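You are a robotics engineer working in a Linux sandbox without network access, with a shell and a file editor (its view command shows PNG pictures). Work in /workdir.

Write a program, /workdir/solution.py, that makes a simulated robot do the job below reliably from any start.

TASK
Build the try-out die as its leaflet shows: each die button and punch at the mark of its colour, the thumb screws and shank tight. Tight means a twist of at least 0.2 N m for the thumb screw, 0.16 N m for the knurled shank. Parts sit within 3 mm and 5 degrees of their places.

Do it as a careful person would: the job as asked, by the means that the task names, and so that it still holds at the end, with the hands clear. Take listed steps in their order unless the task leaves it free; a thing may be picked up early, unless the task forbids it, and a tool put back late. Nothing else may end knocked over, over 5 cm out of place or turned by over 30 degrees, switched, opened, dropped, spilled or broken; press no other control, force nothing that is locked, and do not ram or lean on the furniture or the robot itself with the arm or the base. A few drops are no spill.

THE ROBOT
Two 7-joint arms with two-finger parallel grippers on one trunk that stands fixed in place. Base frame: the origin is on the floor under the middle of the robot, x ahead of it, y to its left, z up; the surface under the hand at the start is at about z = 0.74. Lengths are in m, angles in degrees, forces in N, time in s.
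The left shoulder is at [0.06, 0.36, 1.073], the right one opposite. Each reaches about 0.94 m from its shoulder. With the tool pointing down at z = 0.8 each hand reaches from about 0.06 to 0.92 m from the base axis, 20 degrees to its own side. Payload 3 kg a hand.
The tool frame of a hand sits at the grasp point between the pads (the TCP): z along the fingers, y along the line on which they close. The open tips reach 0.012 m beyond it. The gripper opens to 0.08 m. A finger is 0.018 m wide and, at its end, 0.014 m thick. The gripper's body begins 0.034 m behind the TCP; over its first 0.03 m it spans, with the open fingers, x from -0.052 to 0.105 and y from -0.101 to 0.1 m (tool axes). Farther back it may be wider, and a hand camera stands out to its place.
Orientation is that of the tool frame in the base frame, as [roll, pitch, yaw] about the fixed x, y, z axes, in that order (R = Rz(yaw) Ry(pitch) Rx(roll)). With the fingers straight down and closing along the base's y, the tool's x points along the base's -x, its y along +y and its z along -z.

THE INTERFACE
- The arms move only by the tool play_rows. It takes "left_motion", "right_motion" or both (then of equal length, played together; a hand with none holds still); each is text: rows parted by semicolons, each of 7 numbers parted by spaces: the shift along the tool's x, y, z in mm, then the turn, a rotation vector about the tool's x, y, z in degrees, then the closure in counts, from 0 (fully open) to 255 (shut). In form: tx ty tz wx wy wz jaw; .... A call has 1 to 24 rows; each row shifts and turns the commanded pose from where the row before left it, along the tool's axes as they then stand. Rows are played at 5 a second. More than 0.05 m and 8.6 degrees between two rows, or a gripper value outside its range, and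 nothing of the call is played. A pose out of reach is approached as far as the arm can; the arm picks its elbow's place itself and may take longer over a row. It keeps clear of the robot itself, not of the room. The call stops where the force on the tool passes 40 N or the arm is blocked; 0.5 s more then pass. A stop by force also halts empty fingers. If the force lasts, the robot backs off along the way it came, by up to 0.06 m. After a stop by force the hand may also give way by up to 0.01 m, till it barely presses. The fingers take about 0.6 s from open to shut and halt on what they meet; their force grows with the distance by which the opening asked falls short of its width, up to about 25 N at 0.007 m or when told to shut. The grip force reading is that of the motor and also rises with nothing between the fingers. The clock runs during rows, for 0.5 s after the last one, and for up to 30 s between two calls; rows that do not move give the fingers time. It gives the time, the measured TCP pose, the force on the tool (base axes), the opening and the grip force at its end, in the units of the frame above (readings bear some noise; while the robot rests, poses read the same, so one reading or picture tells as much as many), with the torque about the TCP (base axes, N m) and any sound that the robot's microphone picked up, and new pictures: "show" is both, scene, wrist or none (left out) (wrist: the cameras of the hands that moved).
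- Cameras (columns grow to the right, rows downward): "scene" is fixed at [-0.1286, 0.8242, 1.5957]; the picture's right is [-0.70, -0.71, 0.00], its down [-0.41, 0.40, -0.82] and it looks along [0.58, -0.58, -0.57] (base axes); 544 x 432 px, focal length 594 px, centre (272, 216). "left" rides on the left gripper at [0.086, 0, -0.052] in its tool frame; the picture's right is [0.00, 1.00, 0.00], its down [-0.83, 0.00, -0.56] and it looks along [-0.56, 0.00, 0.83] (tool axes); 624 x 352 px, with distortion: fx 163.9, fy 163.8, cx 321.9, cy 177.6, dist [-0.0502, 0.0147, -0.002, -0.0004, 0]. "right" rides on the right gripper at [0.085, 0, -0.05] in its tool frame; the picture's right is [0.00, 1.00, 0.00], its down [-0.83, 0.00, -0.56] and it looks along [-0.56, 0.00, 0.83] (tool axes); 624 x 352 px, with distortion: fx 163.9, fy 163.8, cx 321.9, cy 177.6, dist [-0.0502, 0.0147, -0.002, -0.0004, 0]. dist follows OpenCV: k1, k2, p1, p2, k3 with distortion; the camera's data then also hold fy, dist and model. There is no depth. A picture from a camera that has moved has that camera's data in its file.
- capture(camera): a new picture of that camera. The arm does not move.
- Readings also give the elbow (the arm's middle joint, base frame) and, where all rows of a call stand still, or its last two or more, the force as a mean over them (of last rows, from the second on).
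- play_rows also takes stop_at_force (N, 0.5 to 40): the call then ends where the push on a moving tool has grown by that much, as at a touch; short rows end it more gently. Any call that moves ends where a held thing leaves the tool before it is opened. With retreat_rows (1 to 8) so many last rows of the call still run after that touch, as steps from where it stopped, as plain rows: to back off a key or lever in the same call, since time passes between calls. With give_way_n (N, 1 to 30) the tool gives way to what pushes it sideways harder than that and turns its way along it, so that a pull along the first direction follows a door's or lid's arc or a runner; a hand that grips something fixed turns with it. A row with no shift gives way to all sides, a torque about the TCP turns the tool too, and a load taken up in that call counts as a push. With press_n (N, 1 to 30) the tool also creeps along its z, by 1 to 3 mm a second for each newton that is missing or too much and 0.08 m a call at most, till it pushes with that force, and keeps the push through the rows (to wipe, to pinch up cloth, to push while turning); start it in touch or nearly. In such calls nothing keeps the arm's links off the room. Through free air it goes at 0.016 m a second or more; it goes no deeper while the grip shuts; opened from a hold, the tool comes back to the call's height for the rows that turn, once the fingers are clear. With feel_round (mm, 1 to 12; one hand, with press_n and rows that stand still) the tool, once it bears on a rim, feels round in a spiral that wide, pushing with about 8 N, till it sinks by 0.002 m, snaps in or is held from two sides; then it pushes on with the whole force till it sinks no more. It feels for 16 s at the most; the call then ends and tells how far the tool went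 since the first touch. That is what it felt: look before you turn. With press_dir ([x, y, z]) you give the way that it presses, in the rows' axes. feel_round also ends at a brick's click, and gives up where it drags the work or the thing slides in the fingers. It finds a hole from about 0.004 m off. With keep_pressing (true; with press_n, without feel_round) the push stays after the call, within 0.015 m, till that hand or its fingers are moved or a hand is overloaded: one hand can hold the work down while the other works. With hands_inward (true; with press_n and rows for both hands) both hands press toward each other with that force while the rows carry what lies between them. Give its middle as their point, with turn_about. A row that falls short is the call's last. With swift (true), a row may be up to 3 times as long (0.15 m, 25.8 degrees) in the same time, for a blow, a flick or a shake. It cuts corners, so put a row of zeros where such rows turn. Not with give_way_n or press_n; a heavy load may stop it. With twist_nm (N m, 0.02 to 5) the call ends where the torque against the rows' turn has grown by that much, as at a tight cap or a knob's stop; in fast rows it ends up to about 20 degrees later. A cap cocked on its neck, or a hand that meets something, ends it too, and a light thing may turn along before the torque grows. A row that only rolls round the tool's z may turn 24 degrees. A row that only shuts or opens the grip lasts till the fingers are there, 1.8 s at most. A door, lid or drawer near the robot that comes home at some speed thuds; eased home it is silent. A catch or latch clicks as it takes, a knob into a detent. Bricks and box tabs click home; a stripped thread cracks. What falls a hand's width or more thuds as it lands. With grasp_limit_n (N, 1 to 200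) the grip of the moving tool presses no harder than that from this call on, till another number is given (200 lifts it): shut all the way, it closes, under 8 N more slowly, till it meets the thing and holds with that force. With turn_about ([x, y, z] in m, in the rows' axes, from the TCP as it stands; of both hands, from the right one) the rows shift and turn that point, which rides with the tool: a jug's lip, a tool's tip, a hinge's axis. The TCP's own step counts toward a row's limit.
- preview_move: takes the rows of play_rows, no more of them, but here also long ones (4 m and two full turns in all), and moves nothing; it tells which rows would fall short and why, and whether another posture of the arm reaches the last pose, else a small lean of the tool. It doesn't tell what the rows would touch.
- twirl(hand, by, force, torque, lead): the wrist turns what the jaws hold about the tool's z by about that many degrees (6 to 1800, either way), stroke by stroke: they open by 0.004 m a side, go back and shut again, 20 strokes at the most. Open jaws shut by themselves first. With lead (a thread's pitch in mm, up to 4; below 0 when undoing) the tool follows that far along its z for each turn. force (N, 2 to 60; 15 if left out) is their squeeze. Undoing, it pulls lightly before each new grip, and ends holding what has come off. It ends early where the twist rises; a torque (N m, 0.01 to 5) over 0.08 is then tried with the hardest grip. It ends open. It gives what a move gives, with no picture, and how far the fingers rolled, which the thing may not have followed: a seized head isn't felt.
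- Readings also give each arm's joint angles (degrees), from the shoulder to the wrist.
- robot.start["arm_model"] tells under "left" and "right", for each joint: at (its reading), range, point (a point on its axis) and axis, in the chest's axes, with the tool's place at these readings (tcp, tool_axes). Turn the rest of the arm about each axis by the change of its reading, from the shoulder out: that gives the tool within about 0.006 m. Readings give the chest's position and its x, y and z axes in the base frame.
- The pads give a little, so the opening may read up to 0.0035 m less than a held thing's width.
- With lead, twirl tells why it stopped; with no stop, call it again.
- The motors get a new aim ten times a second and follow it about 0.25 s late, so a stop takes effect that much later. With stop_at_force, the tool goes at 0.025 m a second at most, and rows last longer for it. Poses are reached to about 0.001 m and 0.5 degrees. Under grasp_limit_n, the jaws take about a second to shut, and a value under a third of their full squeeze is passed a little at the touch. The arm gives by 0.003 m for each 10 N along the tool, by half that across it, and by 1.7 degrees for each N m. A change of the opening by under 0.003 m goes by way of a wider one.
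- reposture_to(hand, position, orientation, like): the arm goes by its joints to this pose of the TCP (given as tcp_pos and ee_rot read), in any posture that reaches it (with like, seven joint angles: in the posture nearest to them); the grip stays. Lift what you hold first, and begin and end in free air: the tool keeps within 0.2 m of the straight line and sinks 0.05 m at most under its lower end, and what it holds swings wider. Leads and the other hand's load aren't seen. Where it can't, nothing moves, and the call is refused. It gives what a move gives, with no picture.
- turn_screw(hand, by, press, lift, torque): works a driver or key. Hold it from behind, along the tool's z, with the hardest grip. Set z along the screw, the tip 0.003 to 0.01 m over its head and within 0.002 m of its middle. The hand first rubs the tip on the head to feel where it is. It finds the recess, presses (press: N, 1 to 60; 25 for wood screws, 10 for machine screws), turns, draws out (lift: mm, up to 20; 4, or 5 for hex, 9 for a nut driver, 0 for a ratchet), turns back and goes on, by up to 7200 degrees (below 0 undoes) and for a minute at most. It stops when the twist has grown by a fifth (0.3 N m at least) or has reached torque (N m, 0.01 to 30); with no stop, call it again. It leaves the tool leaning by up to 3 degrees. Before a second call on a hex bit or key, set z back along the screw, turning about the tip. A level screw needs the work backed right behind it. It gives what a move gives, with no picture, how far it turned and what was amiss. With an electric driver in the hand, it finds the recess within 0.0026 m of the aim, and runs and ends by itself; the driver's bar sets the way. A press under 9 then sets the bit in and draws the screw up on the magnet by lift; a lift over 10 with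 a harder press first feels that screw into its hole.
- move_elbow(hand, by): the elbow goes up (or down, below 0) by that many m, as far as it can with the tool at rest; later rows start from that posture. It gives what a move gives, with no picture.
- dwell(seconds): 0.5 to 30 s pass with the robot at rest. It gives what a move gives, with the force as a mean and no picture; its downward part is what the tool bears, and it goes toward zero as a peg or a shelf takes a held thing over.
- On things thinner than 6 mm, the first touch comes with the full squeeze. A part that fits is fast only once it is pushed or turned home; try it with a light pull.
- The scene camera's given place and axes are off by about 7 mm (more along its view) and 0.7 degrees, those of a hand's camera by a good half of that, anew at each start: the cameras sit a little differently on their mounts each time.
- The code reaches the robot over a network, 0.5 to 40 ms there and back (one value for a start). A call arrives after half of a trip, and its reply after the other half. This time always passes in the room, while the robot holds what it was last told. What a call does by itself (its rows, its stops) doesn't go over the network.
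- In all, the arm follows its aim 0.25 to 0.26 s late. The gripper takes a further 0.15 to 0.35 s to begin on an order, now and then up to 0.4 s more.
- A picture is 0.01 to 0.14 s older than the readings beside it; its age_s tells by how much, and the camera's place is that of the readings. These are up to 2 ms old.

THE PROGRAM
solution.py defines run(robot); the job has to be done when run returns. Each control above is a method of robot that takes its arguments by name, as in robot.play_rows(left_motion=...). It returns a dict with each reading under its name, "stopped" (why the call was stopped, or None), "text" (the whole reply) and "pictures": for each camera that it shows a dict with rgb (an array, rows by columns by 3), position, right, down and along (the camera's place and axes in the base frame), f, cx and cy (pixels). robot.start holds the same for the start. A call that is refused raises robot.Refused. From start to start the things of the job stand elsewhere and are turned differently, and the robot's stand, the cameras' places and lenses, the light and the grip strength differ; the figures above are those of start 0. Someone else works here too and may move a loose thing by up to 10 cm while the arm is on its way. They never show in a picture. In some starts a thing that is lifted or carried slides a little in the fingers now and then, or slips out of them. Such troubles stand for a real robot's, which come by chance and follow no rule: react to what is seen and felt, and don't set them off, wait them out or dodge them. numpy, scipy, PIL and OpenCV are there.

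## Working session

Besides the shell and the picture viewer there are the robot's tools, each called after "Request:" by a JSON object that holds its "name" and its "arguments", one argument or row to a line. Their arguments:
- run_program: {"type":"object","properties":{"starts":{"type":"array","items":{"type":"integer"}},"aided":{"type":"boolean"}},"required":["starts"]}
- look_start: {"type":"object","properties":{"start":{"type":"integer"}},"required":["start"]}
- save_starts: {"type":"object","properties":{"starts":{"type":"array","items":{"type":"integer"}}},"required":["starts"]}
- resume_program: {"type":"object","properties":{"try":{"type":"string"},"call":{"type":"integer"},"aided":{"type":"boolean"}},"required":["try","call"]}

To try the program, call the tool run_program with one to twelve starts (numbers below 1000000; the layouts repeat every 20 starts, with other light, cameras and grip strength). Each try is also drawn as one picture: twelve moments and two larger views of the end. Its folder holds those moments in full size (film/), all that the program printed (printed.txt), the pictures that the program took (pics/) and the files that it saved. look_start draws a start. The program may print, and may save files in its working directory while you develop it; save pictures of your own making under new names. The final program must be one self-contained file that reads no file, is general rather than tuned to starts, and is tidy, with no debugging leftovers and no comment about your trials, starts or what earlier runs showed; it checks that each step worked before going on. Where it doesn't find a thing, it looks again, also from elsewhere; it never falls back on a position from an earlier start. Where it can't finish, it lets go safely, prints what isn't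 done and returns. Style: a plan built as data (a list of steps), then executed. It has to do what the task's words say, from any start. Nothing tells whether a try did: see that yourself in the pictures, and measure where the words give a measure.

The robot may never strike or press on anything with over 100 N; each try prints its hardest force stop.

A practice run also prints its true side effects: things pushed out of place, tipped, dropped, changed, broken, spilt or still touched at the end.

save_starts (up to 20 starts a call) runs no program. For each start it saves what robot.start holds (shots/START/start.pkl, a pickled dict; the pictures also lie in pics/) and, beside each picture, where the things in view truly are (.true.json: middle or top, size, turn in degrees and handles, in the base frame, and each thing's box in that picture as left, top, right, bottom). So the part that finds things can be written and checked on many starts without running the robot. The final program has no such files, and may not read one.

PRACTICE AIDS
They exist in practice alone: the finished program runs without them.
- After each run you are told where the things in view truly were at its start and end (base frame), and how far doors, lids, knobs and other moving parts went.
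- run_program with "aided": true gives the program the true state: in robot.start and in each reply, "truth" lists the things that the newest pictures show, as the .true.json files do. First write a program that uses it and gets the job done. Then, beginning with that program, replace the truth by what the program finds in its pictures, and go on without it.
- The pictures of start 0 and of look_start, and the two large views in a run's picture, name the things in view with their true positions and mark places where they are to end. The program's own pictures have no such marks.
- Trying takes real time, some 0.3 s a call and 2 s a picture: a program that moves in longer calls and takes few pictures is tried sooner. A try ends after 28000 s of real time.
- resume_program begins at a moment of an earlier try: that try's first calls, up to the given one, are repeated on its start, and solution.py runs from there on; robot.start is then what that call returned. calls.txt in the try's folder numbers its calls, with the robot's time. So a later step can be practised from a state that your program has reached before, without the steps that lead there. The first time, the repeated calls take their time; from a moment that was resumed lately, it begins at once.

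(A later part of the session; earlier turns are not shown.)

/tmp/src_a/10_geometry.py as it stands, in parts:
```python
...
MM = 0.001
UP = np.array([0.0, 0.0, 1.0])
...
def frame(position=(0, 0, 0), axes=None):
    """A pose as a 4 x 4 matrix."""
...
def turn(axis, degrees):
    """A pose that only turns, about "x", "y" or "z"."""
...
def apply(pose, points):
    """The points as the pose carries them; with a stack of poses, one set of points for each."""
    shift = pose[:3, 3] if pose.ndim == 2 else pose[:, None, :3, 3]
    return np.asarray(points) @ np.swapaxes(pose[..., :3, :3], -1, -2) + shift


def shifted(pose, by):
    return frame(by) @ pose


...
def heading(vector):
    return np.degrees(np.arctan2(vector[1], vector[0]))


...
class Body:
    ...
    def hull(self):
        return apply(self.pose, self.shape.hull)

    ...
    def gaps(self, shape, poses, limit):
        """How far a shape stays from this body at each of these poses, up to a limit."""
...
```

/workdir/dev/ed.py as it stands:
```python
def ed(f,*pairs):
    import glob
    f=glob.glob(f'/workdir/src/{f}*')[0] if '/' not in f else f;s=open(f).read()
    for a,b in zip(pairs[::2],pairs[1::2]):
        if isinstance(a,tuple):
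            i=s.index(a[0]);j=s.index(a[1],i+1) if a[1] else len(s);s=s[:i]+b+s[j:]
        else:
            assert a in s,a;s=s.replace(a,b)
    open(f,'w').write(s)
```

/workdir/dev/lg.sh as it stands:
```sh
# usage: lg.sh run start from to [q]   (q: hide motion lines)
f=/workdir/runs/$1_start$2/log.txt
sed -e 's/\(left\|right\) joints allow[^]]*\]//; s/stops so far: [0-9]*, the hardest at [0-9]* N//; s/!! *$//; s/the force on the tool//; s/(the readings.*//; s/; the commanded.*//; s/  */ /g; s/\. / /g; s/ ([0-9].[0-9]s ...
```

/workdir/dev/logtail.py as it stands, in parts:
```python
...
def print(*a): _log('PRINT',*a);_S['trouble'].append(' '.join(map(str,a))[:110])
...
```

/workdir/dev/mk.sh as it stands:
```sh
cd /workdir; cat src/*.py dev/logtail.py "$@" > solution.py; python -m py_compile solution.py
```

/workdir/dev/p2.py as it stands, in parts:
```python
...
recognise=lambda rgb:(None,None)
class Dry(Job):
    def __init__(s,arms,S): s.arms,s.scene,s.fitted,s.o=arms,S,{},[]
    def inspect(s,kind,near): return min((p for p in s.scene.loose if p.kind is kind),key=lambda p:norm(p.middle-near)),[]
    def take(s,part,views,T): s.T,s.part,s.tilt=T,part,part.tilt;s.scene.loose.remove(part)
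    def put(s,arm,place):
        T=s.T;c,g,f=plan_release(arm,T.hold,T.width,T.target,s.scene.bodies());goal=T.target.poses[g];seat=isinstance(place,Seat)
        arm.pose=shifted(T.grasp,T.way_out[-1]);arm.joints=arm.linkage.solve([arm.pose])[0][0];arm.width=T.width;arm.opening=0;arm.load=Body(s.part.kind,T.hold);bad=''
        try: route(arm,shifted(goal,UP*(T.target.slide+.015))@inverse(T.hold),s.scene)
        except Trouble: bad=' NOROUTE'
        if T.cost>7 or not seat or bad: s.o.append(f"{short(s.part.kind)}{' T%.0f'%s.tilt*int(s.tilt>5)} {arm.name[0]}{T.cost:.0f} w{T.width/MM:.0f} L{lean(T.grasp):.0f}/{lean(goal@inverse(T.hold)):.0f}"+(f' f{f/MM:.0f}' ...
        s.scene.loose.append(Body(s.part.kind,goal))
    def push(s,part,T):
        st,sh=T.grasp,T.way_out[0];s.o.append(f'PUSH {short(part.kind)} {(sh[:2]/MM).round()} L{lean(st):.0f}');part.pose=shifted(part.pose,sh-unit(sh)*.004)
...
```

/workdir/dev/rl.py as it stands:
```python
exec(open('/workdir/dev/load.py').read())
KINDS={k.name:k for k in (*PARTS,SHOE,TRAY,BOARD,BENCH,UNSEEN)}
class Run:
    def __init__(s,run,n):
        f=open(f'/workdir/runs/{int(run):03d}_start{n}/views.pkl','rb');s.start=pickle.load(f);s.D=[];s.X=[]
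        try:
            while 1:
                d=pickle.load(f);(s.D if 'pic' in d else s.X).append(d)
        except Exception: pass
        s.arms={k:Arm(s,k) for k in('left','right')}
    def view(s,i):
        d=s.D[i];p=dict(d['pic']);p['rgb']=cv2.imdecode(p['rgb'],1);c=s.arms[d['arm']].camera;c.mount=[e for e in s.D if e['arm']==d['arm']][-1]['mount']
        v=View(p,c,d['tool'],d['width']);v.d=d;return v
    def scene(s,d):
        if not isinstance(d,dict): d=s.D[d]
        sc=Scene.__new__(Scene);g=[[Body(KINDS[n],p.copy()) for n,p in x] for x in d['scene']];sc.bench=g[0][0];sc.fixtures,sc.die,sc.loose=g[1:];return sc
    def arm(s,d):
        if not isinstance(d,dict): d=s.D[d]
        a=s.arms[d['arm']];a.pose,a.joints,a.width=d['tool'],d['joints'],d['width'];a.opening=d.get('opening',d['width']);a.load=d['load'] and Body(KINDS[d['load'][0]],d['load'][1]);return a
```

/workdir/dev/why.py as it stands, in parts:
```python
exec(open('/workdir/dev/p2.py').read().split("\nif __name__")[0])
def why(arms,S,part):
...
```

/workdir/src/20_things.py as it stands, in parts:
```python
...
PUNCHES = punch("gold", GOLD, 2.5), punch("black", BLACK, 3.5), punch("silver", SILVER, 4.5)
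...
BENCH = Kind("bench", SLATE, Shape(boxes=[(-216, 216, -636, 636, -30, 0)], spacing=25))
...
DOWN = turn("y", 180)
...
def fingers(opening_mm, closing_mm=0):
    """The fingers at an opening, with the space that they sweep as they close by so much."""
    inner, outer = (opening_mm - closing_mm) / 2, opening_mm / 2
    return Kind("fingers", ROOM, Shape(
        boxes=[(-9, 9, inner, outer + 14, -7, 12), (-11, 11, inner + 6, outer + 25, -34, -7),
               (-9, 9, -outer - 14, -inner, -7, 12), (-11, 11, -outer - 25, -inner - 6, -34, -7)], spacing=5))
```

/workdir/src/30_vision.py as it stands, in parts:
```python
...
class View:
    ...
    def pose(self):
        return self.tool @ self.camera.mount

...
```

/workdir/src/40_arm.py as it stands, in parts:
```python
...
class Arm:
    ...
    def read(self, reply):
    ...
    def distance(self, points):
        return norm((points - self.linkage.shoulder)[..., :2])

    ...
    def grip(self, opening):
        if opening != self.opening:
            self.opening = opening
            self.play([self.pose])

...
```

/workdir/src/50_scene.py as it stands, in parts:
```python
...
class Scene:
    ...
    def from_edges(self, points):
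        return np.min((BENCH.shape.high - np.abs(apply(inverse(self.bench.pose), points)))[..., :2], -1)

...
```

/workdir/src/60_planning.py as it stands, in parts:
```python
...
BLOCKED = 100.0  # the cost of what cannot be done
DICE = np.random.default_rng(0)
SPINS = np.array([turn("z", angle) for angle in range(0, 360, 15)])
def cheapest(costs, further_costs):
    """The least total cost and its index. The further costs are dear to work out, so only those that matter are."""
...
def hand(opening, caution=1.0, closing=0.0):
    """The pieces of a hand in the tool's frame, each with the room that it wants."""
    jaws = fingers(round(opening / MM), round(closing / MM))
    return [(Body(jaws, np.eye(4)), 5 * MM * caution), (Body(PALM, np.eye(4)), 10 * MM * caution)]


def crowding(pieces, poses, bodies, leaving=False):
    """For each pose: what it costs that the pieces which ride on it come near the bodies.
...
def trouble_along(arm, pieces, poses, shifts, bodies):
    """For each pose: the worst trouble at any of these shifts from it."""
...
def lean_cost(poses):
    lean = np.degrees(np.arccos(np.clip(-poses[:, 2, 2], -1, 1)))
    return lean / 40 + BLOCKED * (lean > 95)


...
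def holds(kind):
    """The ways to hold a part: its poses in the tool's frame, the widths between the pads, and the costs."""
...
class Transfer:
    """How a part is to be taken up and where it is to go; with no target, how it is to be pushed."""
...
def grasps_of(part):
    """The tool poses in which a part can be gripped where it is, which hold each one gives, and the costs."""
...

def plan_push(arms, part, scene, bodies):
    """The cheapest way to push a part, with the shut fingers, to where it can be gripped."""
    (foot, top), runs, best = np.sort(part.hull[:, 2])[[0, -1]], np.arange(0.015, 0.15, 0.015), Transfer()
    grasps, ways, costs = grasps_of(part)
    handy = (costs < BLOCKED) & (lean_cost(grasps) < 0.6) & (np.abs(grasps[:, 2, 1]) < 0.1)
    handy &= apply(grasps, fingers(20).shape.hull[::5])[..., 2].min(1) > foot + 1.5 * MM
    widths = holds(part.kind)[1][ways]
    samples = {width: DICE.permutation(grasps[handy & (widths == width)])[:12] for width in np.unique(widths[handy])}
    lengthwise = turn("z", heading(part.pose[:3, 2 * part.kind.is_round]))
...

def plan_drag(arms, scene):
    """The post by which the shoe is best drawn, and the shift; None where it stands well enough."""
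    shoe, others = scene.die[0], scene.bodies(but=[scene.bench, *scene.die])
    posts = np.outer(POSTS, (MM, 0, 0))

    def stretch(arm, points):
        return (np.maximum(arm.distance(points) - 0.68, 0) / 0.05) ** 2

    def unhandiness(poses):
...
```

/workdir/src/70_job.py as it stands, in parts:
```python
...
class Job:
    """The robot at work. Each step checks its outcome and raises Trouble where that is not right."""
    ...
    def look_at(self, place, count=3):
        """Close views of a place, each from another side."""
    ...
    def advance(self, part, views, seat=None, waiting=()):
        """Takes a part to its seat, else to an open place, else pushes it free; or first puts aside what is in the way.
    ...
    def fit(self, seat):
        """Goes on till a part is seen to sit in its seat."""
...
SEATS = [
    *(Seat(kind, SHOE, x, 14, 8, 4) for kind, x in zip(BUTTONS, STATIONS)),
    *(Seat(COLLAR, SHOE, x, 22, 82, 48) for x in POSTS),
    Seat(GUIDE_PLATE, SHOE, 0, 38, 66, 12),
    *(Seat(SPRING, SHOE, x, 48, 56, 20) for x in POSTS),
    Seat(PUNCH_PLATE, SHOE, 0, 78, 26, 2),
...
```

View /tmp/a.png

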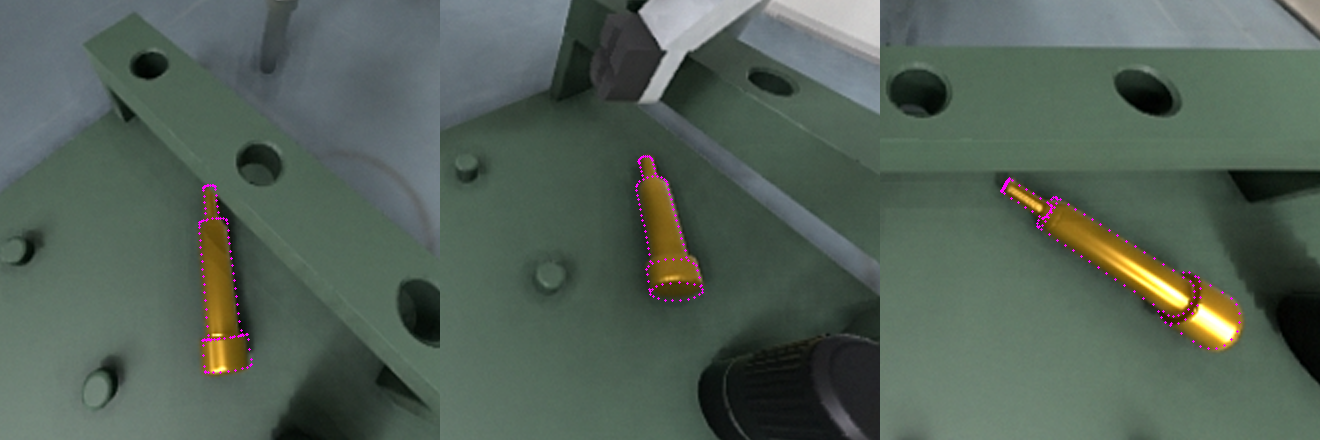

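```bash
cd /workdir; export OMP_NUM_THREADS=1; cat /tmp/train_e.txt; ps aux | grep train.py | head -2 | cut -c1-200; cat dev/p1.py; cat > /tmp/a.py <<'E'
exec(open('/workdir/dev/why.py').read().split("\nif __name")[0])
exec(open('/workdir/dev/rl.py').read().split('\n',1)[1])
R=Run(16,31);i=[i for i,d in enumerate(R.D) if d['t']>1520][0];sc=R.scene(i);p=[p for p in sc.loose if p.kind is PUNCHES[0]][0]
arms=list(R.arms.values());why(arms,sc,p)
J=Dry(arms,sc);t=time.time()
try: J.advance(p,[],SEATS[9])
except Trouble as e: print(e)
print(J.o,time.time()-t)
E
python /tmp/a.py
```

```text
2742 23
agent     6588  0.0  0.0   4324  2644 ?        S    18:15   0:00 grep train.py
exec(open('/workdir/dev/t9.py').read().split("if __name__")[0])
def lean(p): return angle_between(p[:3,2],-UP)
def short(k): return ''.join(w[0] for w in k.name.split())+('l' if 'plate' in k.name else '')
def dragged(n):
    arms,views,S,G=scene_of(n,'none');S.loose=G;arms=list(arms.values());shoe=S.die[0];o=[]
    if n==11: next(g for g in G if g.kind is SHANK).pose=frame((.681,.114,.752))
    for k in range(3):
        d=plan_drag(arms,S)
        if not d: break
        post,sh=d
        for _ in range(10):
            lever,top=shoe.pose[:3,:3]@post,apply(shoe.pose,post);shoe.pose=frame(top+sh/10)@turn('z',np.degrees(np.cross(lever,sh/10)[2]/(lever@lever+SHOE_DRAG_RADIUS**2)))@frame(-top)@shoe.pose
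        o.append((sh[:2]/MM).round())
    return arms,S,o
if __name__=='__main__':
 for n in map(int,sys.argv[1:]):
    arms,S,o=dragged(n);shoe=S.die[0];T0=time.time();head=' '.join(map(str,[n,*o,pr(shoe.pose)]));o=[]
    for seat in SEATS+[SHANK_SEAT]:
        part=min((p for p in S.loose if p.kind is seat.kind),key=lambda p:norm(p.middle-seat.pose(S)[:3,3]));t0=time.time();B=S.bodies(but=[part]);T=plan_transfer(arms,part,seat.target(S),B)
        def desc(T):
            if T.cost>=BLOCKED: return 'X'
            c,g,f=plan_release(T.arm,T.hold,T.width,T.target,B);return f"{T.arm.name[0]}{T.cost:.0f}({c:.0f}) L{lean(T.grasp):.0f}/{lean(T.target.poses[g]@inverse(T.hold)):.0f} f{f/MM:.0f}"+(' side' if len(T.way_out)>1 else '')
        s=short(seat.kind)+(' T%.0f'%part.tilt if part.tilt>5 else '')+' '+desc(T)
        if T.cost>12:
            for tg in resting_places(part,S): s+=' > '+desc(plan_transfer(arms,part,tg,B))
        if T.cost>5.5 or time.time()-t0>8: o.append(s+' %.0fs'%(time.time()-t0))
        S.loose.remove(part);part.pose=seat.pose(S);S.die.append(part)
    print(head,'%.0fs'%(time.time()-T0),' | '.join(o),flush=True)
gp [50. 33. 19.][-0.62 -0.78  0.04] [723.5 194.2 757.4] y-128.5 t87.7 near ['ks [ 26. -24.  32.]', 'sp [146.  86.  30.]', 'bp [ 57. -73.  41.]']
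  w 0.011 all/fixed/reach/loose [1188, 0] []
  w 0.015 all/fixed/reach/loose [1584, 0] []
  w 0.059000000000000004 all/fixed/reach/loose [750, 0] []
the gold punch can neither be gripped nor pushed free
[] 17.39970326423645
```

```bash
cd /workdir; export OMP_NUM_THREADS=1; cat > /tmp/e.py <<'E'
from ed import ed
ed('60',("def plan_push(","def plan_drag"),
'''def awkwardness(part, shifts, bodies):
    """For each shift of a part: how hard it would then be to grip from above."""
    grasps, ways, costs = grasps_of(part)
    widths = holds(part.kind)[1][ways]
    handy = (costs < BLOCKED) & (lean_cost(grasps) < 0.6) & (np.abs(grasps[:, 2, 1]) < 0.1)
    handy &= apply(grasps, fingers(20).shape.hull[::5])[..., 2].min(1) > part.hull[:, 2].min() + 1.5 * MM
    crown = apply(shifts, part.hull[::4] * (1, 1, 0) + UP * (part.hull[:, 2].min() + 0.045))
    outcomes = 14 - 100 * np.min([body.distance(crown, 0.08) for body in bodies if body.kind is not BENCH], 0).mean(1)
    for width in np.unique(widths[handy]):
        some = grasps[handy & (widths == width)]
        some = some[np.argsort(DICE.uniform(0, 6 * MM, len(some)) - some[:, 2, 3])[:12]]
        tried = crowding(hand(width + 8 * MM, 2), (shifts[:, None] @ some).reshape(-1, 4, 4), bodies)
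        outcomes = np.minimum(outcomes, tried.reshape(len(shifts), -1).min(1) + 100 * (width - widths[handy].min()))
    return outcomes


def plan_push(arms, part, scene, bodies):
    """The cheapest way to push a part, with the shut fingers, to where it is easier to grip."""
    (foot, top), runs, best = np.sort(part.hull[:, 2])[[0, -1]], np.arange(0.015, 0.15, 0.015), Transfer()
    lengthwise = turn("z", heading(part.pose[:3, 2 * part.kind.is_round]))
    turns = np.concatenate([lengthwise @ SPINS @ DOWN @ turn("y", lean) for lean in (0, -22, 22, -38, 38)])
    levels = foot + 3 * MM, max(top - 8 * MM, foot + 4 * MM)
    tools, levels, offsets = map(np.array, zip(*itertools.product(turns @ frame(-UP * 12 * MM), levels, (0, -0.4, 0.4))))
    tips = apply(tools, fingers(0).shape.hull[fingers(0).shape.hull[:, 2] > 0])
    tools[:, :3, 3] += part.middle * (1, 1, 0) + np.outer(levels - tips[..., 2].min(1), UP)
    for way, across in (lengthwise @ SPINS[::1 if part.kind.is_round else 12])[:, :3, :2].transpose(0, 2, 1):
        shifts, breadth = np.array([frame(way * run) for run in runs]), np.ptp(part.hull @ across)
        clear = [body.gaps(part.shape, shifts @ shifted(part.pose, UP * 3 * MM), MM) > 0 for body in bodies]
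        clear.append(scene.from_edges(part.middle + shifts[:, :3, 3]) > min(scene.from_edges(part.middle) - 5 * MM, 0.05))
        if not len(shifts := shifts[np.cumprod(np.all(clear, 0)) > 0]):
            continue
        outcomes = awkwardness(part, shifts, bodies) + 8 * runs[:len(shifts)]
        faced = np.abs((part.hull - part.middle) @ across - breadth * offsets[:, None]) < 12 * MM
        backs = np.min(np.where(faced, (part.hull - part.middle) @ way, -part.shape.size.min() / 2), 1)
        starts = tools.copy()
        starts[:, :3, 3] += np.outer(backs - np.max(tips @ way, 1) - 4 * MM, way) + np.outer(breadth * offsets, across)
        costs = lean_cost(starts) + 4 * np.abs(starts[:, :3, 0] @ way * (starts[:, :3, 1] @ way)) + 100 * (levels - foot)
        costs += 2 * abs(way @ lengthwise[:3, 1]) + DICE.uniform(0, 1)
        costs += (offsets != 0) * (3 if part.kind.is_round and breadth > 0.03 else BLOCKED)
        costs[costs < BLOCKED] += crowding(hand(0), starts[costs < BLOCKED], [part])
        for arm, choice in itertools.product(arms, {np.argmin(outcomes), np.argmax(outcomes < 6), 0}):
            shift = way * (runs[choice] + 4 * MM)
            if outcomes[choice] + costs.min() < best.cost and arm.distance(part.middle) < 0.9:
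                cost, index = cheapest(costs + outcomes[choice], lambda indices: trouble_along(
                    arm, hand(0), starts[indices], (*np.linspace(0 * shift, shift, 5), UP * 0.04), bodies))
                if cost < best.cost:
                    best = Transfer(cost, arm, starts[index], way_in=[UP * 0.04], way_out=[shift])
    return best


''')
E
PYTHONPATH=dev python /tmp/e.py; cat >> /tmp/a.py <<'E'
t=time.time();J.fit(SEATS[9]);print(J.o,time.time()-t)
E
python - <<'E'
import sys;sys.path.insert(0,'dev')
from ed import ed
ed('dev/p2.py',"    def take(s","    def look_at(s,*a): return []\n    def take(s","class Dry(Job):","Scene.find_die=lambda *a:None\nScene.went_down=lambda *a:True\nclass Dry(Job):")
E
python /tmp/a.py
cat > dev/extra.py <<'E'


# ---- dev only: more pictures for training
_fit=Job.fit
def _f(s,seat):
    _fit(s,seat)
    if seat.kind in PUNCHES[1:]:
        with contextlib.suppress(Trouble): s.look_at(s.fitted[SEATS[10]].sight,7 if seat.kind is PUNCHES[1] else 3)
PLAN=[st._replace(action=_f) if st.action is _fit else st for st in PLAN]
E
sh dev/mk.sh dev/extra.py
```

```text
gp [50. 33. 19.][-0.62 -0.78  0.04] [723.5 194.2 757.4] y-128.5 t87.7 near ['ks [ 26. -24.  32.]', 'sp [146.  86.  30.]', 'bp [ 57. -73.  41.]']
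  w 0.011 all/fixed/reach/loose [1188, 0] []
  w 0.015 all/fixed/reach/loose [1584, 0] []
  w 0.059000000000000004 all/fixed/reach/loose [750, 0] []
['PUSH gp [  2. -19.] L22'] 21.910526037216187Traceback (most recent call last):
  File "/tmp/a.py", line 9, in <module>
    t=time.time();J.fit(SEATS[9]);print(J.o,time.time()-t)
                  ~~~~~^^^^^^^^^^
  File "/workdir/src/70_job.py", line 286, in fit
    self.advance(part, views, seat)
    ~~~~~~~~~~~~^^^^^^^^^^^^^^^^^^^
  File "/workdir/src/70_job.py", line 245, in advance
    raise Trouble(f"the {part.kind.name} can neither be gripped nor pushed free")
Trouble: the gold punch can neither be gripped nor pushed free
```

Request:
{"name": "run_program", "arguments": {
  "starts": [22,23,25,27,28,29,30],
  "aided": true
}}

```text
start 22: the program ran to its end; ended at 2178 s after 971 calls; force stops 0; side effects: none; picture: runs/017_start22/film.png
truly, at the start (base frame, m): die shoe middle [0.658, -0.281, 0.792], turned -101.0 degrees; gold die button middle [0.525, 0.166, 0.748], turned -92.0 degrees; gold punch middle [0.798, 0.161, 0.769], turned 85.0 degrees; black die button middle [0.578, 0.264, 0.762], turned -78.0 degrees; black punch middle [0.806, 0.093, 0.769], turned 97.0 degrees; silver die button middle [0.613, 0.199, 0.762], turned -174.0 degrees; silver punch middle [0.771, 0.239, 0.769], turned -85.0 degrees; brass collar middle [0.544, -0.188, 0.748], turned 153.0 degrees; die spring middle [0.631, 0.117, 0.767], turned -25.0 degrees; brass collar middle [0.533, 0.246, 0.748], turned -42.0 degrees; die spring middle [0.657, -0.005, 0.755], turned 100.0 degrees; guide plate middle [0.765, -0.537, 0.767], turned -91.0 degrees; punch plate middle [0.621, -0.535, 0.768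], turned -91.0 degrees; top plate middle [0.693, -0.536, 0.775], turned -91.0 degrees; thumb screw middle [0.641, -0.052, 0.761], turned -131.0 degrees; thumb screw middle [0.725, 0.072, 0.773], turned 50.0 degrees
truly, at the end (base frame, m): die shoe middle [0.652, -0.213, 0.792], turned -90.0 degrees; gold punch middle [0.652, -0.188, 0.809], turned 35.0 degrees; black punch middle [0.652, -0.213, 0.809], turned 103.0 degrees; silver punch middle [0.652, -0.238, 0.809], turned -146.0 degrees; brass collar middle [0.653, -0.137, 0.77], turned -44.0 degrees; die spring middle [0.651, -0.289, 0.803], turned -46.0 degrees; brass collar middle [0.651, -0.289, 0.77], turned -54.0 degrees; die spring middle [0.653, -0.136, 0.803], turned -11.0 degrees; guide plate middle [0.652, -0.213, 0.783], turned -90.0 degrees; punch plate middle [0.652, -0.213, 0.824], turned -91.0 degrees; top plate middle [0.652, -0.213, 0.843], turned -91.0 degrees; thumb screw middle [0.652, -0.261, 0.843], turned -7.0 degrees; thumb screw middle [0.653, -0.165, 0.843], turned 36.0 degrees; knurled shank middle [0.652, -0.213, 0.866], turned -70.0 degrees
cpu 221 3 ['tighten the thumb screw: the thumb screw is not tight', 'The die is built.']

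start 23: the program ran to its end; ended at 1969 s after 1129 calls; force stops 0; side effects: none; picture: runs/017_start23/film.png
truly, at the start (base frame, m): die shoe middle [0.276, -0.598, 0.792], turned 54.0 degrees; gold die button middle [0.521, -0.266, 0.762], turned -20.0 degrees; gold punch middle [0.748, -0.371, 0.769], turned 128.0 degrees; black die button middle [0.66, -0.181, 0.75], turned -21.0 degrees; black punch middle [0.605, -0.437, 0.781], turned -87.0 degrees; silver die button middle [0.536, -0.223, 0.75], turned -7.0 degrees; silver punch middle [0.741, -0.28, 0.769], turned -50.0 degrees; brass collar middle [0.612, -0.148, 0.748], turned -45.0 degrees; die spring middle [0.768, -0.305, 0.755], turned -68.0 degrees; brass collar middle [0.394, -0.348, 0.748], turned -103.0 degrees; die spring middle [0.789, -0.364, 0.755], turned -47.0 degrees; guide plate middle [0.168, -0.882, 0.767], turned -142.0 degrees; punch plate middle [0.079, -0.769, 0.768], turned -142.0 degrees; top plate middle [0.123, -0.825, 0.775], turned -142.0 degrees; thumb screw middle [0.506, -0.398, 0.773], turned -123.0 degrees; thumb screw middle [0.458, -0.515, 0.752], turned 136.0 degrees
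truly, at the end (base frame, m): die shoe middle [0.275, -0.598, 0.792], turned 55.0 degrees; gold die button middle [0.261, -0.619, 0.764], turned 88.0 degrees; gold punch middle [0.261, -0.618, 0.809], turned -136.0 degrees; black die button middle [0.275, -0.598, 0.764], turned 17.0 degrees; black punch middle [0.275, -0.597, 0.809], turned 68.0 degrees; silver die button middle [0.29, -0.577, 0.764], turned 66.0 degrees; silver punch middle [0.289, -0.576, 0.809], turned 158.0 degrees; brass collar middle [0.318, -0.536, 0.77], turned 51.0 degrees; die spring middle [0.319, -0.536, 0.803], turned -108.0 degrees; brass collar middle [0.231, -0.66, 0.77], turned -24.0 degrees; die spring middle [0.232, -0.66, 0.803], turned -82.0 degrees; guide plate middle [0.275, -0.598, 0.783], turned 55.0 degrees; punch plate middle [0.275, -0.597, 0.824], turned -125.0 degrees; top plate middle [0.275, -0.597, 0.843], turned 56.0 degrees; thumb screw middle [0.303, -0.558, 0.849], turned -20.0 degrees; thumb screw middle [0.456, -0.585, 0.76], turned 67.0 degrees
cpu 299 10 ['fit the thumb screw: no thumb screw is to be seen', 'Not done: fit the thumb screw; tighten the thumb screw; tigh']

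start 25: the program ran to its end; ended at 2268 s after 1114 calls; force stops 0; side effects: none; picture: runs/017_start25/film.png
truly, at the start (base frame, m): die shoe middle [0.601, -0.16, 0.792], turned -84.0 degrees; gold die button middle [0.522, 0.206, 0.75], turned -163.0 degrees; gold punch middle [0.73, 0.278, 0.783], turned -90.0 degrees; black die button middle [0.533, 0.362, 0.75], turned 79.0 degrees; black punch middle [0.786, 0.209, 0.769], turned 18.0 degrees; silver die button middle [0.558, 0.297, 0.762], turned 28.0 degrees; silver punch middle [0.715, 0.365, 0.77], turned -47.0 degrees; brass collar middle [0.621, 0.419, 0.748], turned -22.0 degrees; die spring middle [0.667, 0.048, 0.755], turned 91.0 degrees; brass collar middle [0.619, 0.046, 0.748], turned -106.0 degrees; die spring middle [0.678, 0.248, 0.767], turned -73.0 degrees; guide plate middle [0.728, -0.435, 0.767], turned -87.0 degrees; punch plate middle [0.584, -0.442, 0.768], turned -87.0 degrees; top plate middle [0.656, -0.439, 0.775], turned -87.0 degrees; thumb screw middle [0.611, 0.1, 0.761], turned -40.0 degrees; thumb screw middle [0.651, 0.107, 0.754], turned 39.0 degrees
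truly, at the end (base frame, m): die shoe middle [0.605, -0.12, 0.792], turned -89.0 degrees; gold punch middle [0.605, -0.094, 0.809], turned -122.0 degrees; black punch middle [0.605, -0.119, 0.81], turned -54.0 degrees; silver punch middle [0.605, -0.145, 0.81], turned -76.0 degrees; die spring middle [0.603, -0.043, 0.803], turned 22.0 degrees; brass collar middle [0.604, -0.044, 0.77], turned -107.0 degrees; die spring middle [0.606, -0.196, 0.803], turned 87.0 degrees; guide plate middle [0.605, -0.12, 0.783], turned -89.0 degrees; punch plate middle [0.605, -0.12, 0.824], turned 91.0 degrees; top plate middle [0.646, -0.443, 0.775], turned -84.0 degrees; thumb screw middle [0.574, 0.09, 0.752], turned -74.0 degrees; thumb screw middle [0.651, 0.107, 0.754], turned 39.0 degrees; knurled shank middle [0.692, 0.186, 0.772], turned -50.0 degrees; plate board middle [0.656, -0.439, 0.751], turned -87.0 degrees
cpu 222 6 ['fit the top plate: the top plate does not go in', 'Not done: fit the top plate; fit the thumb screw; fit the th']

start 27: the program ran to its end; ended at 2370 s after 1186 calls; force stops 0; side effects: none; picture: runs/017_start27/film.png
truly, at the start (base frame, m): die shoe middle [0.614, -0.179, 0.792], turned -61.0 degrees; gold die button middle [0.54, 0.243, 0.75], turned -75.0 degrees; gold punch middle [0.73, 0.278, 0.783], turned -90.0 degrees; black die button middle [0.599, 0.347, 0.762], turned 0.0 degrees; black punch middle [0.748, 0.204, 0.783], turned 50.0 degrees; silver die button middle [0.53, 0.297, 0.75], turned 81.0 degrees; silver punch middle [0.776, 0.359, 0.769], turned -146.0 degrees; brass collar middle [0.66, 0.39, 0.748], turned 129.0 degrees; die spring middle [0.815, 0.356, 0.755], turned -75.0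 degrees; brass collar middle [0.778, 0.274, 0.748], turned 140.0 degrees; die spring middle [0.555, 0.38, 0.755], turned -163.0 degrees; guide plate middle [0.717, -0.443, 0.767], turned -93.0 degrees; punch plate middle [0.574, -0.436, 0.768], turned -93.0 degrees; top plate middle [0.646, -0.439, 0.775], turned -93.0 degrees; thumb screw middle [0.622, 0.1, 0.761], turned -44.0 degrees; thumb screw middle [0.699, 0.095, 0.761], turned 176.0 degrees
truly, at the end (base frame, m): die shoe middle [0.605, -0.051, 0.792], turned -96.0 degrees; gold punch middle [0.608, -0.026, 0.809], turned -154.0 degrees; black punch middle [0.605, -0.051, 0.809], turned 5.0 degrees; silver punch middle [0.602, -0.076, 0.809], turned -174.0 degrees; die spring middle [0.597, -0.126, 0.803], turned 9.0 degrees; brass collar middle [0.613, 0.025, 0.77], turned 42.0 degrees; die spring middle [0.612, 0.025, 0.803], turned 97.0 degrees; guide plate middle [0.605, -0.051, 0.783], turned -96.0 degrees; punch plate middle [0.605, -0.051, 0.824], turned -96.0 degrees; top plate middle [0.648, -0.442, 0.775], turned -93.0 degrees; thumb screw middle [0.622, 0.1, 0.761], turned -44.0 degrees; thumb screw middle [0.699, 0.095, 0.761], turned 176.0 degrees; knurled shank middle [0.692, 0.174, 0.772], turned 34.0 degrees; plate board middle [0.646, -0.439, 0.751], turned -93.0 degrees
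cpu 225 7 ['fit the top plate: the top plate does not go in', 'Not done: fit the top plate; fit the thumb screw; fit the th']

start 28: the program ran to its end; ended at 3075 s after 1337 calls; force stops 0; side effects: none; picture: runs/017_start28/film.png
truly, at the start (base frame, m): die shoe middle [0.642, -0.245, 0.792], turned 106.0 degrees; gold die button middle [0.569, 0.199, 0.762], turned 31.0 degrees; gold punch middle [0.77, 0.229, 0.769], turned -67.0 degrees; black die button middle [0.615, 0.286, 0.762], turned 10.0 degrees; black punch middle [0.74, 0.124, 0.781], turned -96.0 degrees; silver die button middle [0.61, 0.235, 0.762], turned 76.0 degrees; silver punch middle [0.779, 0.308, 0.752], turned -74.0 degrees; brass collar middle [0.531, 0.154, 0.748], turned 85.0 degrees; die spring middle [0.777, 0.335, 0.755], turned -98.0 degrees; brass collar middle [0.807, 0.276, 0.748], turned -89.0 degrees; die spring middle [0.543, 0.325, 0.755], turned -1.0 degrees; guide plate middle [0.712, -0.502, 0.767], turned -94.0 degrees; punch plate middle [0.568, -0.492, 0.768], turned -94.0 degrees; top plate middle [0.64, -0.497, 0.775], turned -94.0 degrees; thumb screw middle [0.641, 0.043, 0.761], turned -42.0 degrees; thumb screw middle [0.676, -0.006, 0.761], turned 63.0 degrees
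truly, at the end (base frame, m): die shoe middle [0.591, -0.107, 0.792], turned 91.0 degrees; die spring middle [0.591, -0.031, 0.803], turned -148.0 degrees; brass collar middle [0.591, -0.031, 0.77], turned 121.0 degrees; die spring middle [0.593, -0.184, 0.803], turned -125.0 degrees; guide plate middle [0.591, -0.107, 0.783], turned 91.0 degrees; punch plate middle [0.591, -0.107, 0.824], turned -89.0 degrees; top plate middle [0.591, -0.107, 0.843], turned -89.0 degrees; thumb screw middle [0.591, -0.059, 0.843], turned 72.0 degrees; thumb screw middle [0.592, -0.155, 0.843], turned -35.0 degrees; knurled shank middle [0.591, -0.107, 0.866], turned -53.0 degrees; plate board middle [0.64, -0.497, 0.751], turned -94.0 degrees
cpu 243 5 ['fit the top plate: the top plate does not go in', 'The die is built.']

start 29: the program ran to its end; ended at 2365 s after 1133 calls; force stops 0; side effects: none; picture: runs/017_start29/film.png
truly, at the start (base frame, m): die shoe middle [0.578, -0.096, 0.792], turned -104.0 degrees; gold die button middle [0.597, 0.231, 0.762], turned 11.0 degrees; gold punch middle [0.778, 0.293, 0.769], turned -64.0 degrees; black die button middle [0.532, 0.365, 0.75], turned -144.0 degrees; black punch middle [0.73, 0.278, 0.783], turned -90.0 degrees; silver die button middle [0.574, 0.327, 0.762], turned 115.0 degrees; silver punch middle [0.798, 0.379, 0.769], turned -15.0 degrees; brass collar middle [0.669, 0.014, 0.748], turned 115.0 degrees; die spring middle [0.665, 0.136, 0.755], turned -179.0 degrees; brass collar middle [0.553, 0.155, 0.752], turned 158.0 degrees; die spring middle [0.797, 0.228, 0.751], turned 89.0 degrees; guide plate middle [0.751, -0.39, 0.767], turned -89.0 degrees; punch plate middle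 [0.607, -0.392, 0.768], turned -89.0 degrees; top plate middle [0.679, -0.391, 0.775], turned -89.0 degrees; thumb screw middle [0.631, 0.198, 0.775], turned -90.0 degrees; thumb screw middle [0.708, 0.204, 0.773], turned 134.0 degrees
truly, at the end (base frame, m): die shoe middle [0.598, -0.06, 0.792], turned -86.0 degrees; gold punch middle [0.595, -0.036, 0.81], turned 173.0 degrees; black punch middle [0.597, -0.061, 0.81], turned -142.0 degrees; silver punch middle [0.599, -0.086, 0.81], turned -74.0 degrees; brass collar middle [0.592, 0.015, 0.77], turned 0.0 degrees; die spring middle [0.592, 0.016, 0.803], turned -164.0 degrees; die spring middle [0.603, -0.136, 0.803], turned -87.0 degrees; guide plate middle [0.598, -0.06, 0.783], turned -86.0 degrees; punch plate middle [0.598, -0.061, 0.824], turned -86.0 degrees; top plate middle [0.681, -0.393, 0.775], turned -88.0 degrees; thumb screw middle [0.631, 0.198, 0.775], turned -90.0 degrees; thumb screw middle [0.708, 0.204, 0.773], turned 134.0 degrees; knurled shank middle [0.63, 0.273, 0.772], turned 163.0 degrees
cpu 226 6 ['fit the top plate: the top plate does not go in', 'Not done: fit the top plate; fit the thumb screw; fit the th']

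start 30: the program ran to its end; ended at 1039 s after 492 calls; force stops 0; side effects: none; picture: runs/017_start30/film.png
truly, at the start (base frame, m): die shoe middle [0.623, -0.214, 0.792], turned 125.0 degrees; gold die button middle [0.53, 0.087, 0.75], turned 164.0 degrees; gold punch middle [0.76, 0.196, 0.769], turned -58.0 degrees; black die button middle [0.583, 0.233, 0.762], turned -90.0 degrees; black punch middle [0.761, 0.107, 0.769], turned 92.0 degrees; silver die button middle [0.545, 0.196, 0.75], turned 127.0 degrees; silver punch middle [0.73, 0.228, 0.783], turned -90.0 degrees; brass collar middle [0.81, 0.038, 0.748], turned 154.0 degrees; die spring middle [0.823, 0.126, 0.755], turned 108.0 degrees; brass collar middle [0.786, 0.243, 0.748], turned -165.0 degrees; die spring middle [0.718, 0.281, 0.751], turned -178.0 degrees; guide plate middle [0.756, -0.551, 0.767], turned -95.0 degrees; punch plate middle [0.613, -0.539, 0.768], turned -95.0 degrees; top plate middle [0.685, -0.545, 0.775], turned -95.0 degrees; thumb screw middle [0.604, -0.032, 0.761], turned 159.0 degrees; thumb screw middle [0.691, -0.005, 0.761], turned -25.0 degrees
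truly, at the end (base frame, m): die shoe middle [0.602, -0.178, 0.792], turned 85.0 degrees; gold die button middle [0.6, -0.203, 0.764], turned -88.0 degrees; black die button middle [0.602, -0.177, 0.764], turned 114.0 degrees; silver die button middle [0.604, -0.153, 0.764], turned -115.0 degrees; silver punch middle [0.73, 0.228, 0.783], turned -90.0 degrees; die spring middle [0.823, 0.126, 0.755], turned 108.0 degrees; brass collar middle [0.786, 0.243, 0.748], turned -165.0 degrees; die spring middle [0.718, 0.281, 0.751], turned -178.0 degrees; guide plate middle [0.756, -0.551, 0.767], turned -95.0 degrees; punch plate middle [0.613, -0.539, 0.768], turned -95.0 degrees; top plate middle [0.685, -0.545, 0.775], turned -95.0 degrees; thumb screw middle [0.604, -0.032, 0.761], turned 159.0 degrees; thumb screw middle [0.691, -0.005, 0.761], turned -25.0 degrees; knurled shank middle [0.681, 0.127, 0.772], turned -127.0 degrees
cpu 243 6 ['fit the brass collar: something is in the way of the fingers', 'Not done: fit the brass collar; fit the brass collar; fit th']
```

```bash
cd /workdir; cat /tmp/train_e.txt; grep PRINT runs/017_*/log.txt | sed 's/runs.017_start//; s/.log.txt//; s/  */ /g' | cut -c1-130 | uniq -f2; t=$(grep "STEP fit the top" runs/017_start25/log.txt | awk '{print $1}'); sh dev/lg.sh 017 25 $t 3000 | grep -A32 "^[0-9. ]* put" | head -36
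```

```text
2742 23
12133 0.262 rec 98 99 99 98 74 91 99 99 99 98 92 prec 99 99 99 98 98 96 98 94 94 86 66
24026 0.211 rec 98 99 99 97 88 87 99 99 99 97 94 prec 100 98 99 99 98 96 98 91 88 88 73
35169 0.212 rec 97 99 98 97 90 94 99 98 99 98 96 prec 100 98 99 99 96 91 99 95 89 83 57
47618 0.185 rec 98 99 99 97 94 94 99 99 99 99 95 prec 100 99 99 99 95 95 98 95 94 85 69
59339 0.168 rec 99 99 99 98 95 94 99 99 99 99 95 prec 100 99 99 99 98 95 99 95 96 85 79
22:1290.2 PRINT fit the top plate: the top plate does not go in
22:1772.0 PRINT tighten the thumb screw: the thumb screw is not tight
22:2178.2 PRINT The die is built.
23: 201.7 PRINT fit the black die button: the black die button is no longer where it was
23: 420.3 PRINT fit the brass collar: the brass collar slipped out of the fingers
23: 608.3 PRINT fit the guide plate: the right hand fell short
23:1403.9 PRINT fit the thumb screw: the thumb screw slipped out of the fingers
23:1616.9 PRINT fit the thumb screw: no thumb screw is to be seen
23:1964.5 PRINT Not done: fit the thumb screw; tighten the thumb screw; tighten the thumb screw; fit the knurled shank; tighten th
25:1317.1 PRINT fit the top plate: the top plate does not go in
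25:2259.4 PRINT Not done: fit the top plate; fit the thumb screw; fit the thumb screw; tighten the thumb screw; tighten the thumb 
27: 160.9 PRINT bring the die shoe within reach: the die shoe is not where it was
27:1352.2 PRINT fit the top plate: the top plate does not go in
27:2360.7 PRINT Not done: fit the top plate; fit the thumb screw; fit the thumb screw; tighten the thumb screw; tighten the thumb 
28:1309.2 PRINT fit the top plate: the top plate does not go in
28:3074.6 PRINT The die is built.
29:1333.1 PRINT fit the top plate: the top plate does not go in
29:2356.2 PRINT Not done: fit the top plate; fit the thumb screw; fit the thumb screw; tighten the thumb screw; tighten the thumb 
30: 435.7 PRINT fit the brass collar: something is in the way of the fingers at the brass collar
30:1020.8 PRINT fit the brass collar: something is in the way of the fingers at the brass collar
30:1032.7 PRINT Not done: fit the brass collar; fit the brass collar; fit the guide plate; fit the die spring; fit the die spring;
1141.6 put top plate
1147.3  play_ r 24 [ 641.8 -250.2 881.7] F [-0.1, -0.2, -2.0] w 40.0 [ 10 22 1 118 -1 39 -81.]
1151.1  play_ r 15 [ 607.3 -121.9 861.8] F [0.2, -0.4, -1.6] w 40.0 [ 21 25 2 117 -2 37 -66.]
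1152.1  view 143
1152.1 check_load top plate [ 607 -121.5 855.1] y90.7 t0.3 err [0.1 0.5 0.1] trueT 0 hold [-0.5 0.4 7 ] y-179.8 t179.5
1152.1 confirm_die die shoe [ 605.3 -120.4 740 ] y-89.0 t0.0 err [ 0.3 -0.4 -0.5] trueT 0
1154.0  play_ r 5 stop_=10 [ 604.6 -121 846.6] F [0.6, -0.1, -3.0] w 40.0
1154.7  play_ r 1 stop_=10 [ 606.1 -121.5 848.5] F [0.4, -0.6, -1.7] w 40.0
1155.5  play_ r 1 stop_=10 [ 604.8 -121.1 847.4] F [0.4, -0.2, -2.5] w 40.0
1156.2  play_ r 1 stop_=10 [ 605.8 -121.3 847.3] F [0.3, 0.0, -0.9] w 40.0
1158.3  play_ r 8 give_=2 stop_=10 [ 605.5 -121.2 842.4] F [-0.8, 0.1, -0.2] w 40.0 !! stopped in row 8 (right hand): changed by as much as was asked
1175.2  play_ r 5 press=8 feel_=4 [ 605.1 -119.2 841.8] F [2.6, 3.0, 3.3] w 40.0 !! the right tool went since the first touch: [-0.0005, 0.0019, -0.0005]
1176.7  play_ r 5 give_=2 stop_=10 [ 605.3 -119.2 841.9] F [1.5, -0.3, -0.3] w 40.0 !! stopped in row 5 (right hand): changed by as much as was asked
1193.6  play_ r 5 press=8 feel_=4 [ 605.3 -119.3 841.6] F [0.6, 2.7, 4.4] w 40.0 !! the right tool went since the first touch: [-0.0003, -0.0001, -0.0002]
1195.1  play_ r 5 give_=2 stop_=10 [ 605.2 -119.3 841.4] F [-0.5, 4.4, 10.3] w 40.0
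1201.5  play_ r 5 press=8 feel_=4 [ 606.3 -119.6 841.6] F [-0.2, -0.6, 1.6] w 40.0 !! the right tool went since the first touch: [0.0011, -0.0002, 0.0003] stopped in row 
1203.1  play_ r 5 give_=2 stop_=10 [ 606.1 -119.6 841.6] F [-0.4, -0.9, 4.2] w 40.0
1203.1 lower False
1205.2  play_ r 8 give_=2 [ 605.7 -119.6 859.2] F [0.5, -0.1, -2.5] w 40.0
1206.1  play_ r 1 [ 605.3 -121.6 859.7] F [-0.2, -0.2, -1.4] w 40.0 [ 19 25 5 118 -4 37 -65.]
1207.1  view 144
1207.1 check_load top plate [ 605.3 -121.1 853.3] y91.1 t0.2 err [-0.8 0.8 0.3] trueT 0 hold [-0.5 0.4 6.9] y-179.8 t179.5
1207.1 confirm_die die shoe [ 605.1 -120.2 740 ] y-89.0 t0.0 err [ 0.1 -0.2 -0.5] trueT 0
1209.1  play_ r 5 stop_=10 [ 605.5 -120.7 847.9] F [-0.6, 1.5, -2.1] w 40.0
1209.8  play_ r 1 stop_=10 [ 604.4 -121 848 ] F [0.2, 1.0, -2.8] w 40.0
1210.5  play_ r 1 stop_=10 [ 606.4 -122.3 848.1] F [0.3, -0.4, -1.1] w 40.0
1211.3  play_ r 1 stop_=10 [ 605.3 -120.8 848.3] F [-0.3, 0.3, -2.0] w 40.0
1213.3  play_ r 8 give_=2 stop_=10 [ 605.4 -120.7 842.5] F [-1.0, 0.5, 1.1] w 40.0 !! stopped in row 8 (right hand): changed by as much as was asked
1218.1  play_ r 5 press=8 feel_=4 [ 604.8 -121 842.3] F [0.0, 0.7, -2.8] w 40.0 !! the right tool went since the first touch: [-0.0006, -0.0005, 0.0] stopped in row 5 (ri
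1219.6  play_ r 5 give_=2 stop_=10 [ 604.7 -121.1 841.9] F [3.1, 2.0, 2.5] w 40.0
1225.8  play_ r 5 press=8 feel_=4 [ 603.6 -120.8 841.8] F [0.9, 1.4, -1.1] w 40.0 !! the right tool went since the first touch: [-0.0012, 0.0003, -0.0001] stopped in row 
1227.4  play_ r 5 give_=2 stop_=10 [ 603.6 -120.7 841.6] F [2.1, -0.2, 3.4] w 40.0
1234.2  play_ r 5 press=8 feel_=4 [ 604.6 -118.9 841.6] F [0.0, -1.4, 0.1] w 40.0 !! the right tool went since the first touch: [0.001, 0.0019, 0.0] stopped in row 5 (rig
--
1317.1 put
1323.2  play_ r 24 [ 648.3 -358.5 878.2] F [-0.1, 0.2, -2.3] w 40.0 [ -5 23 5 119 -3 39 -90.]
```

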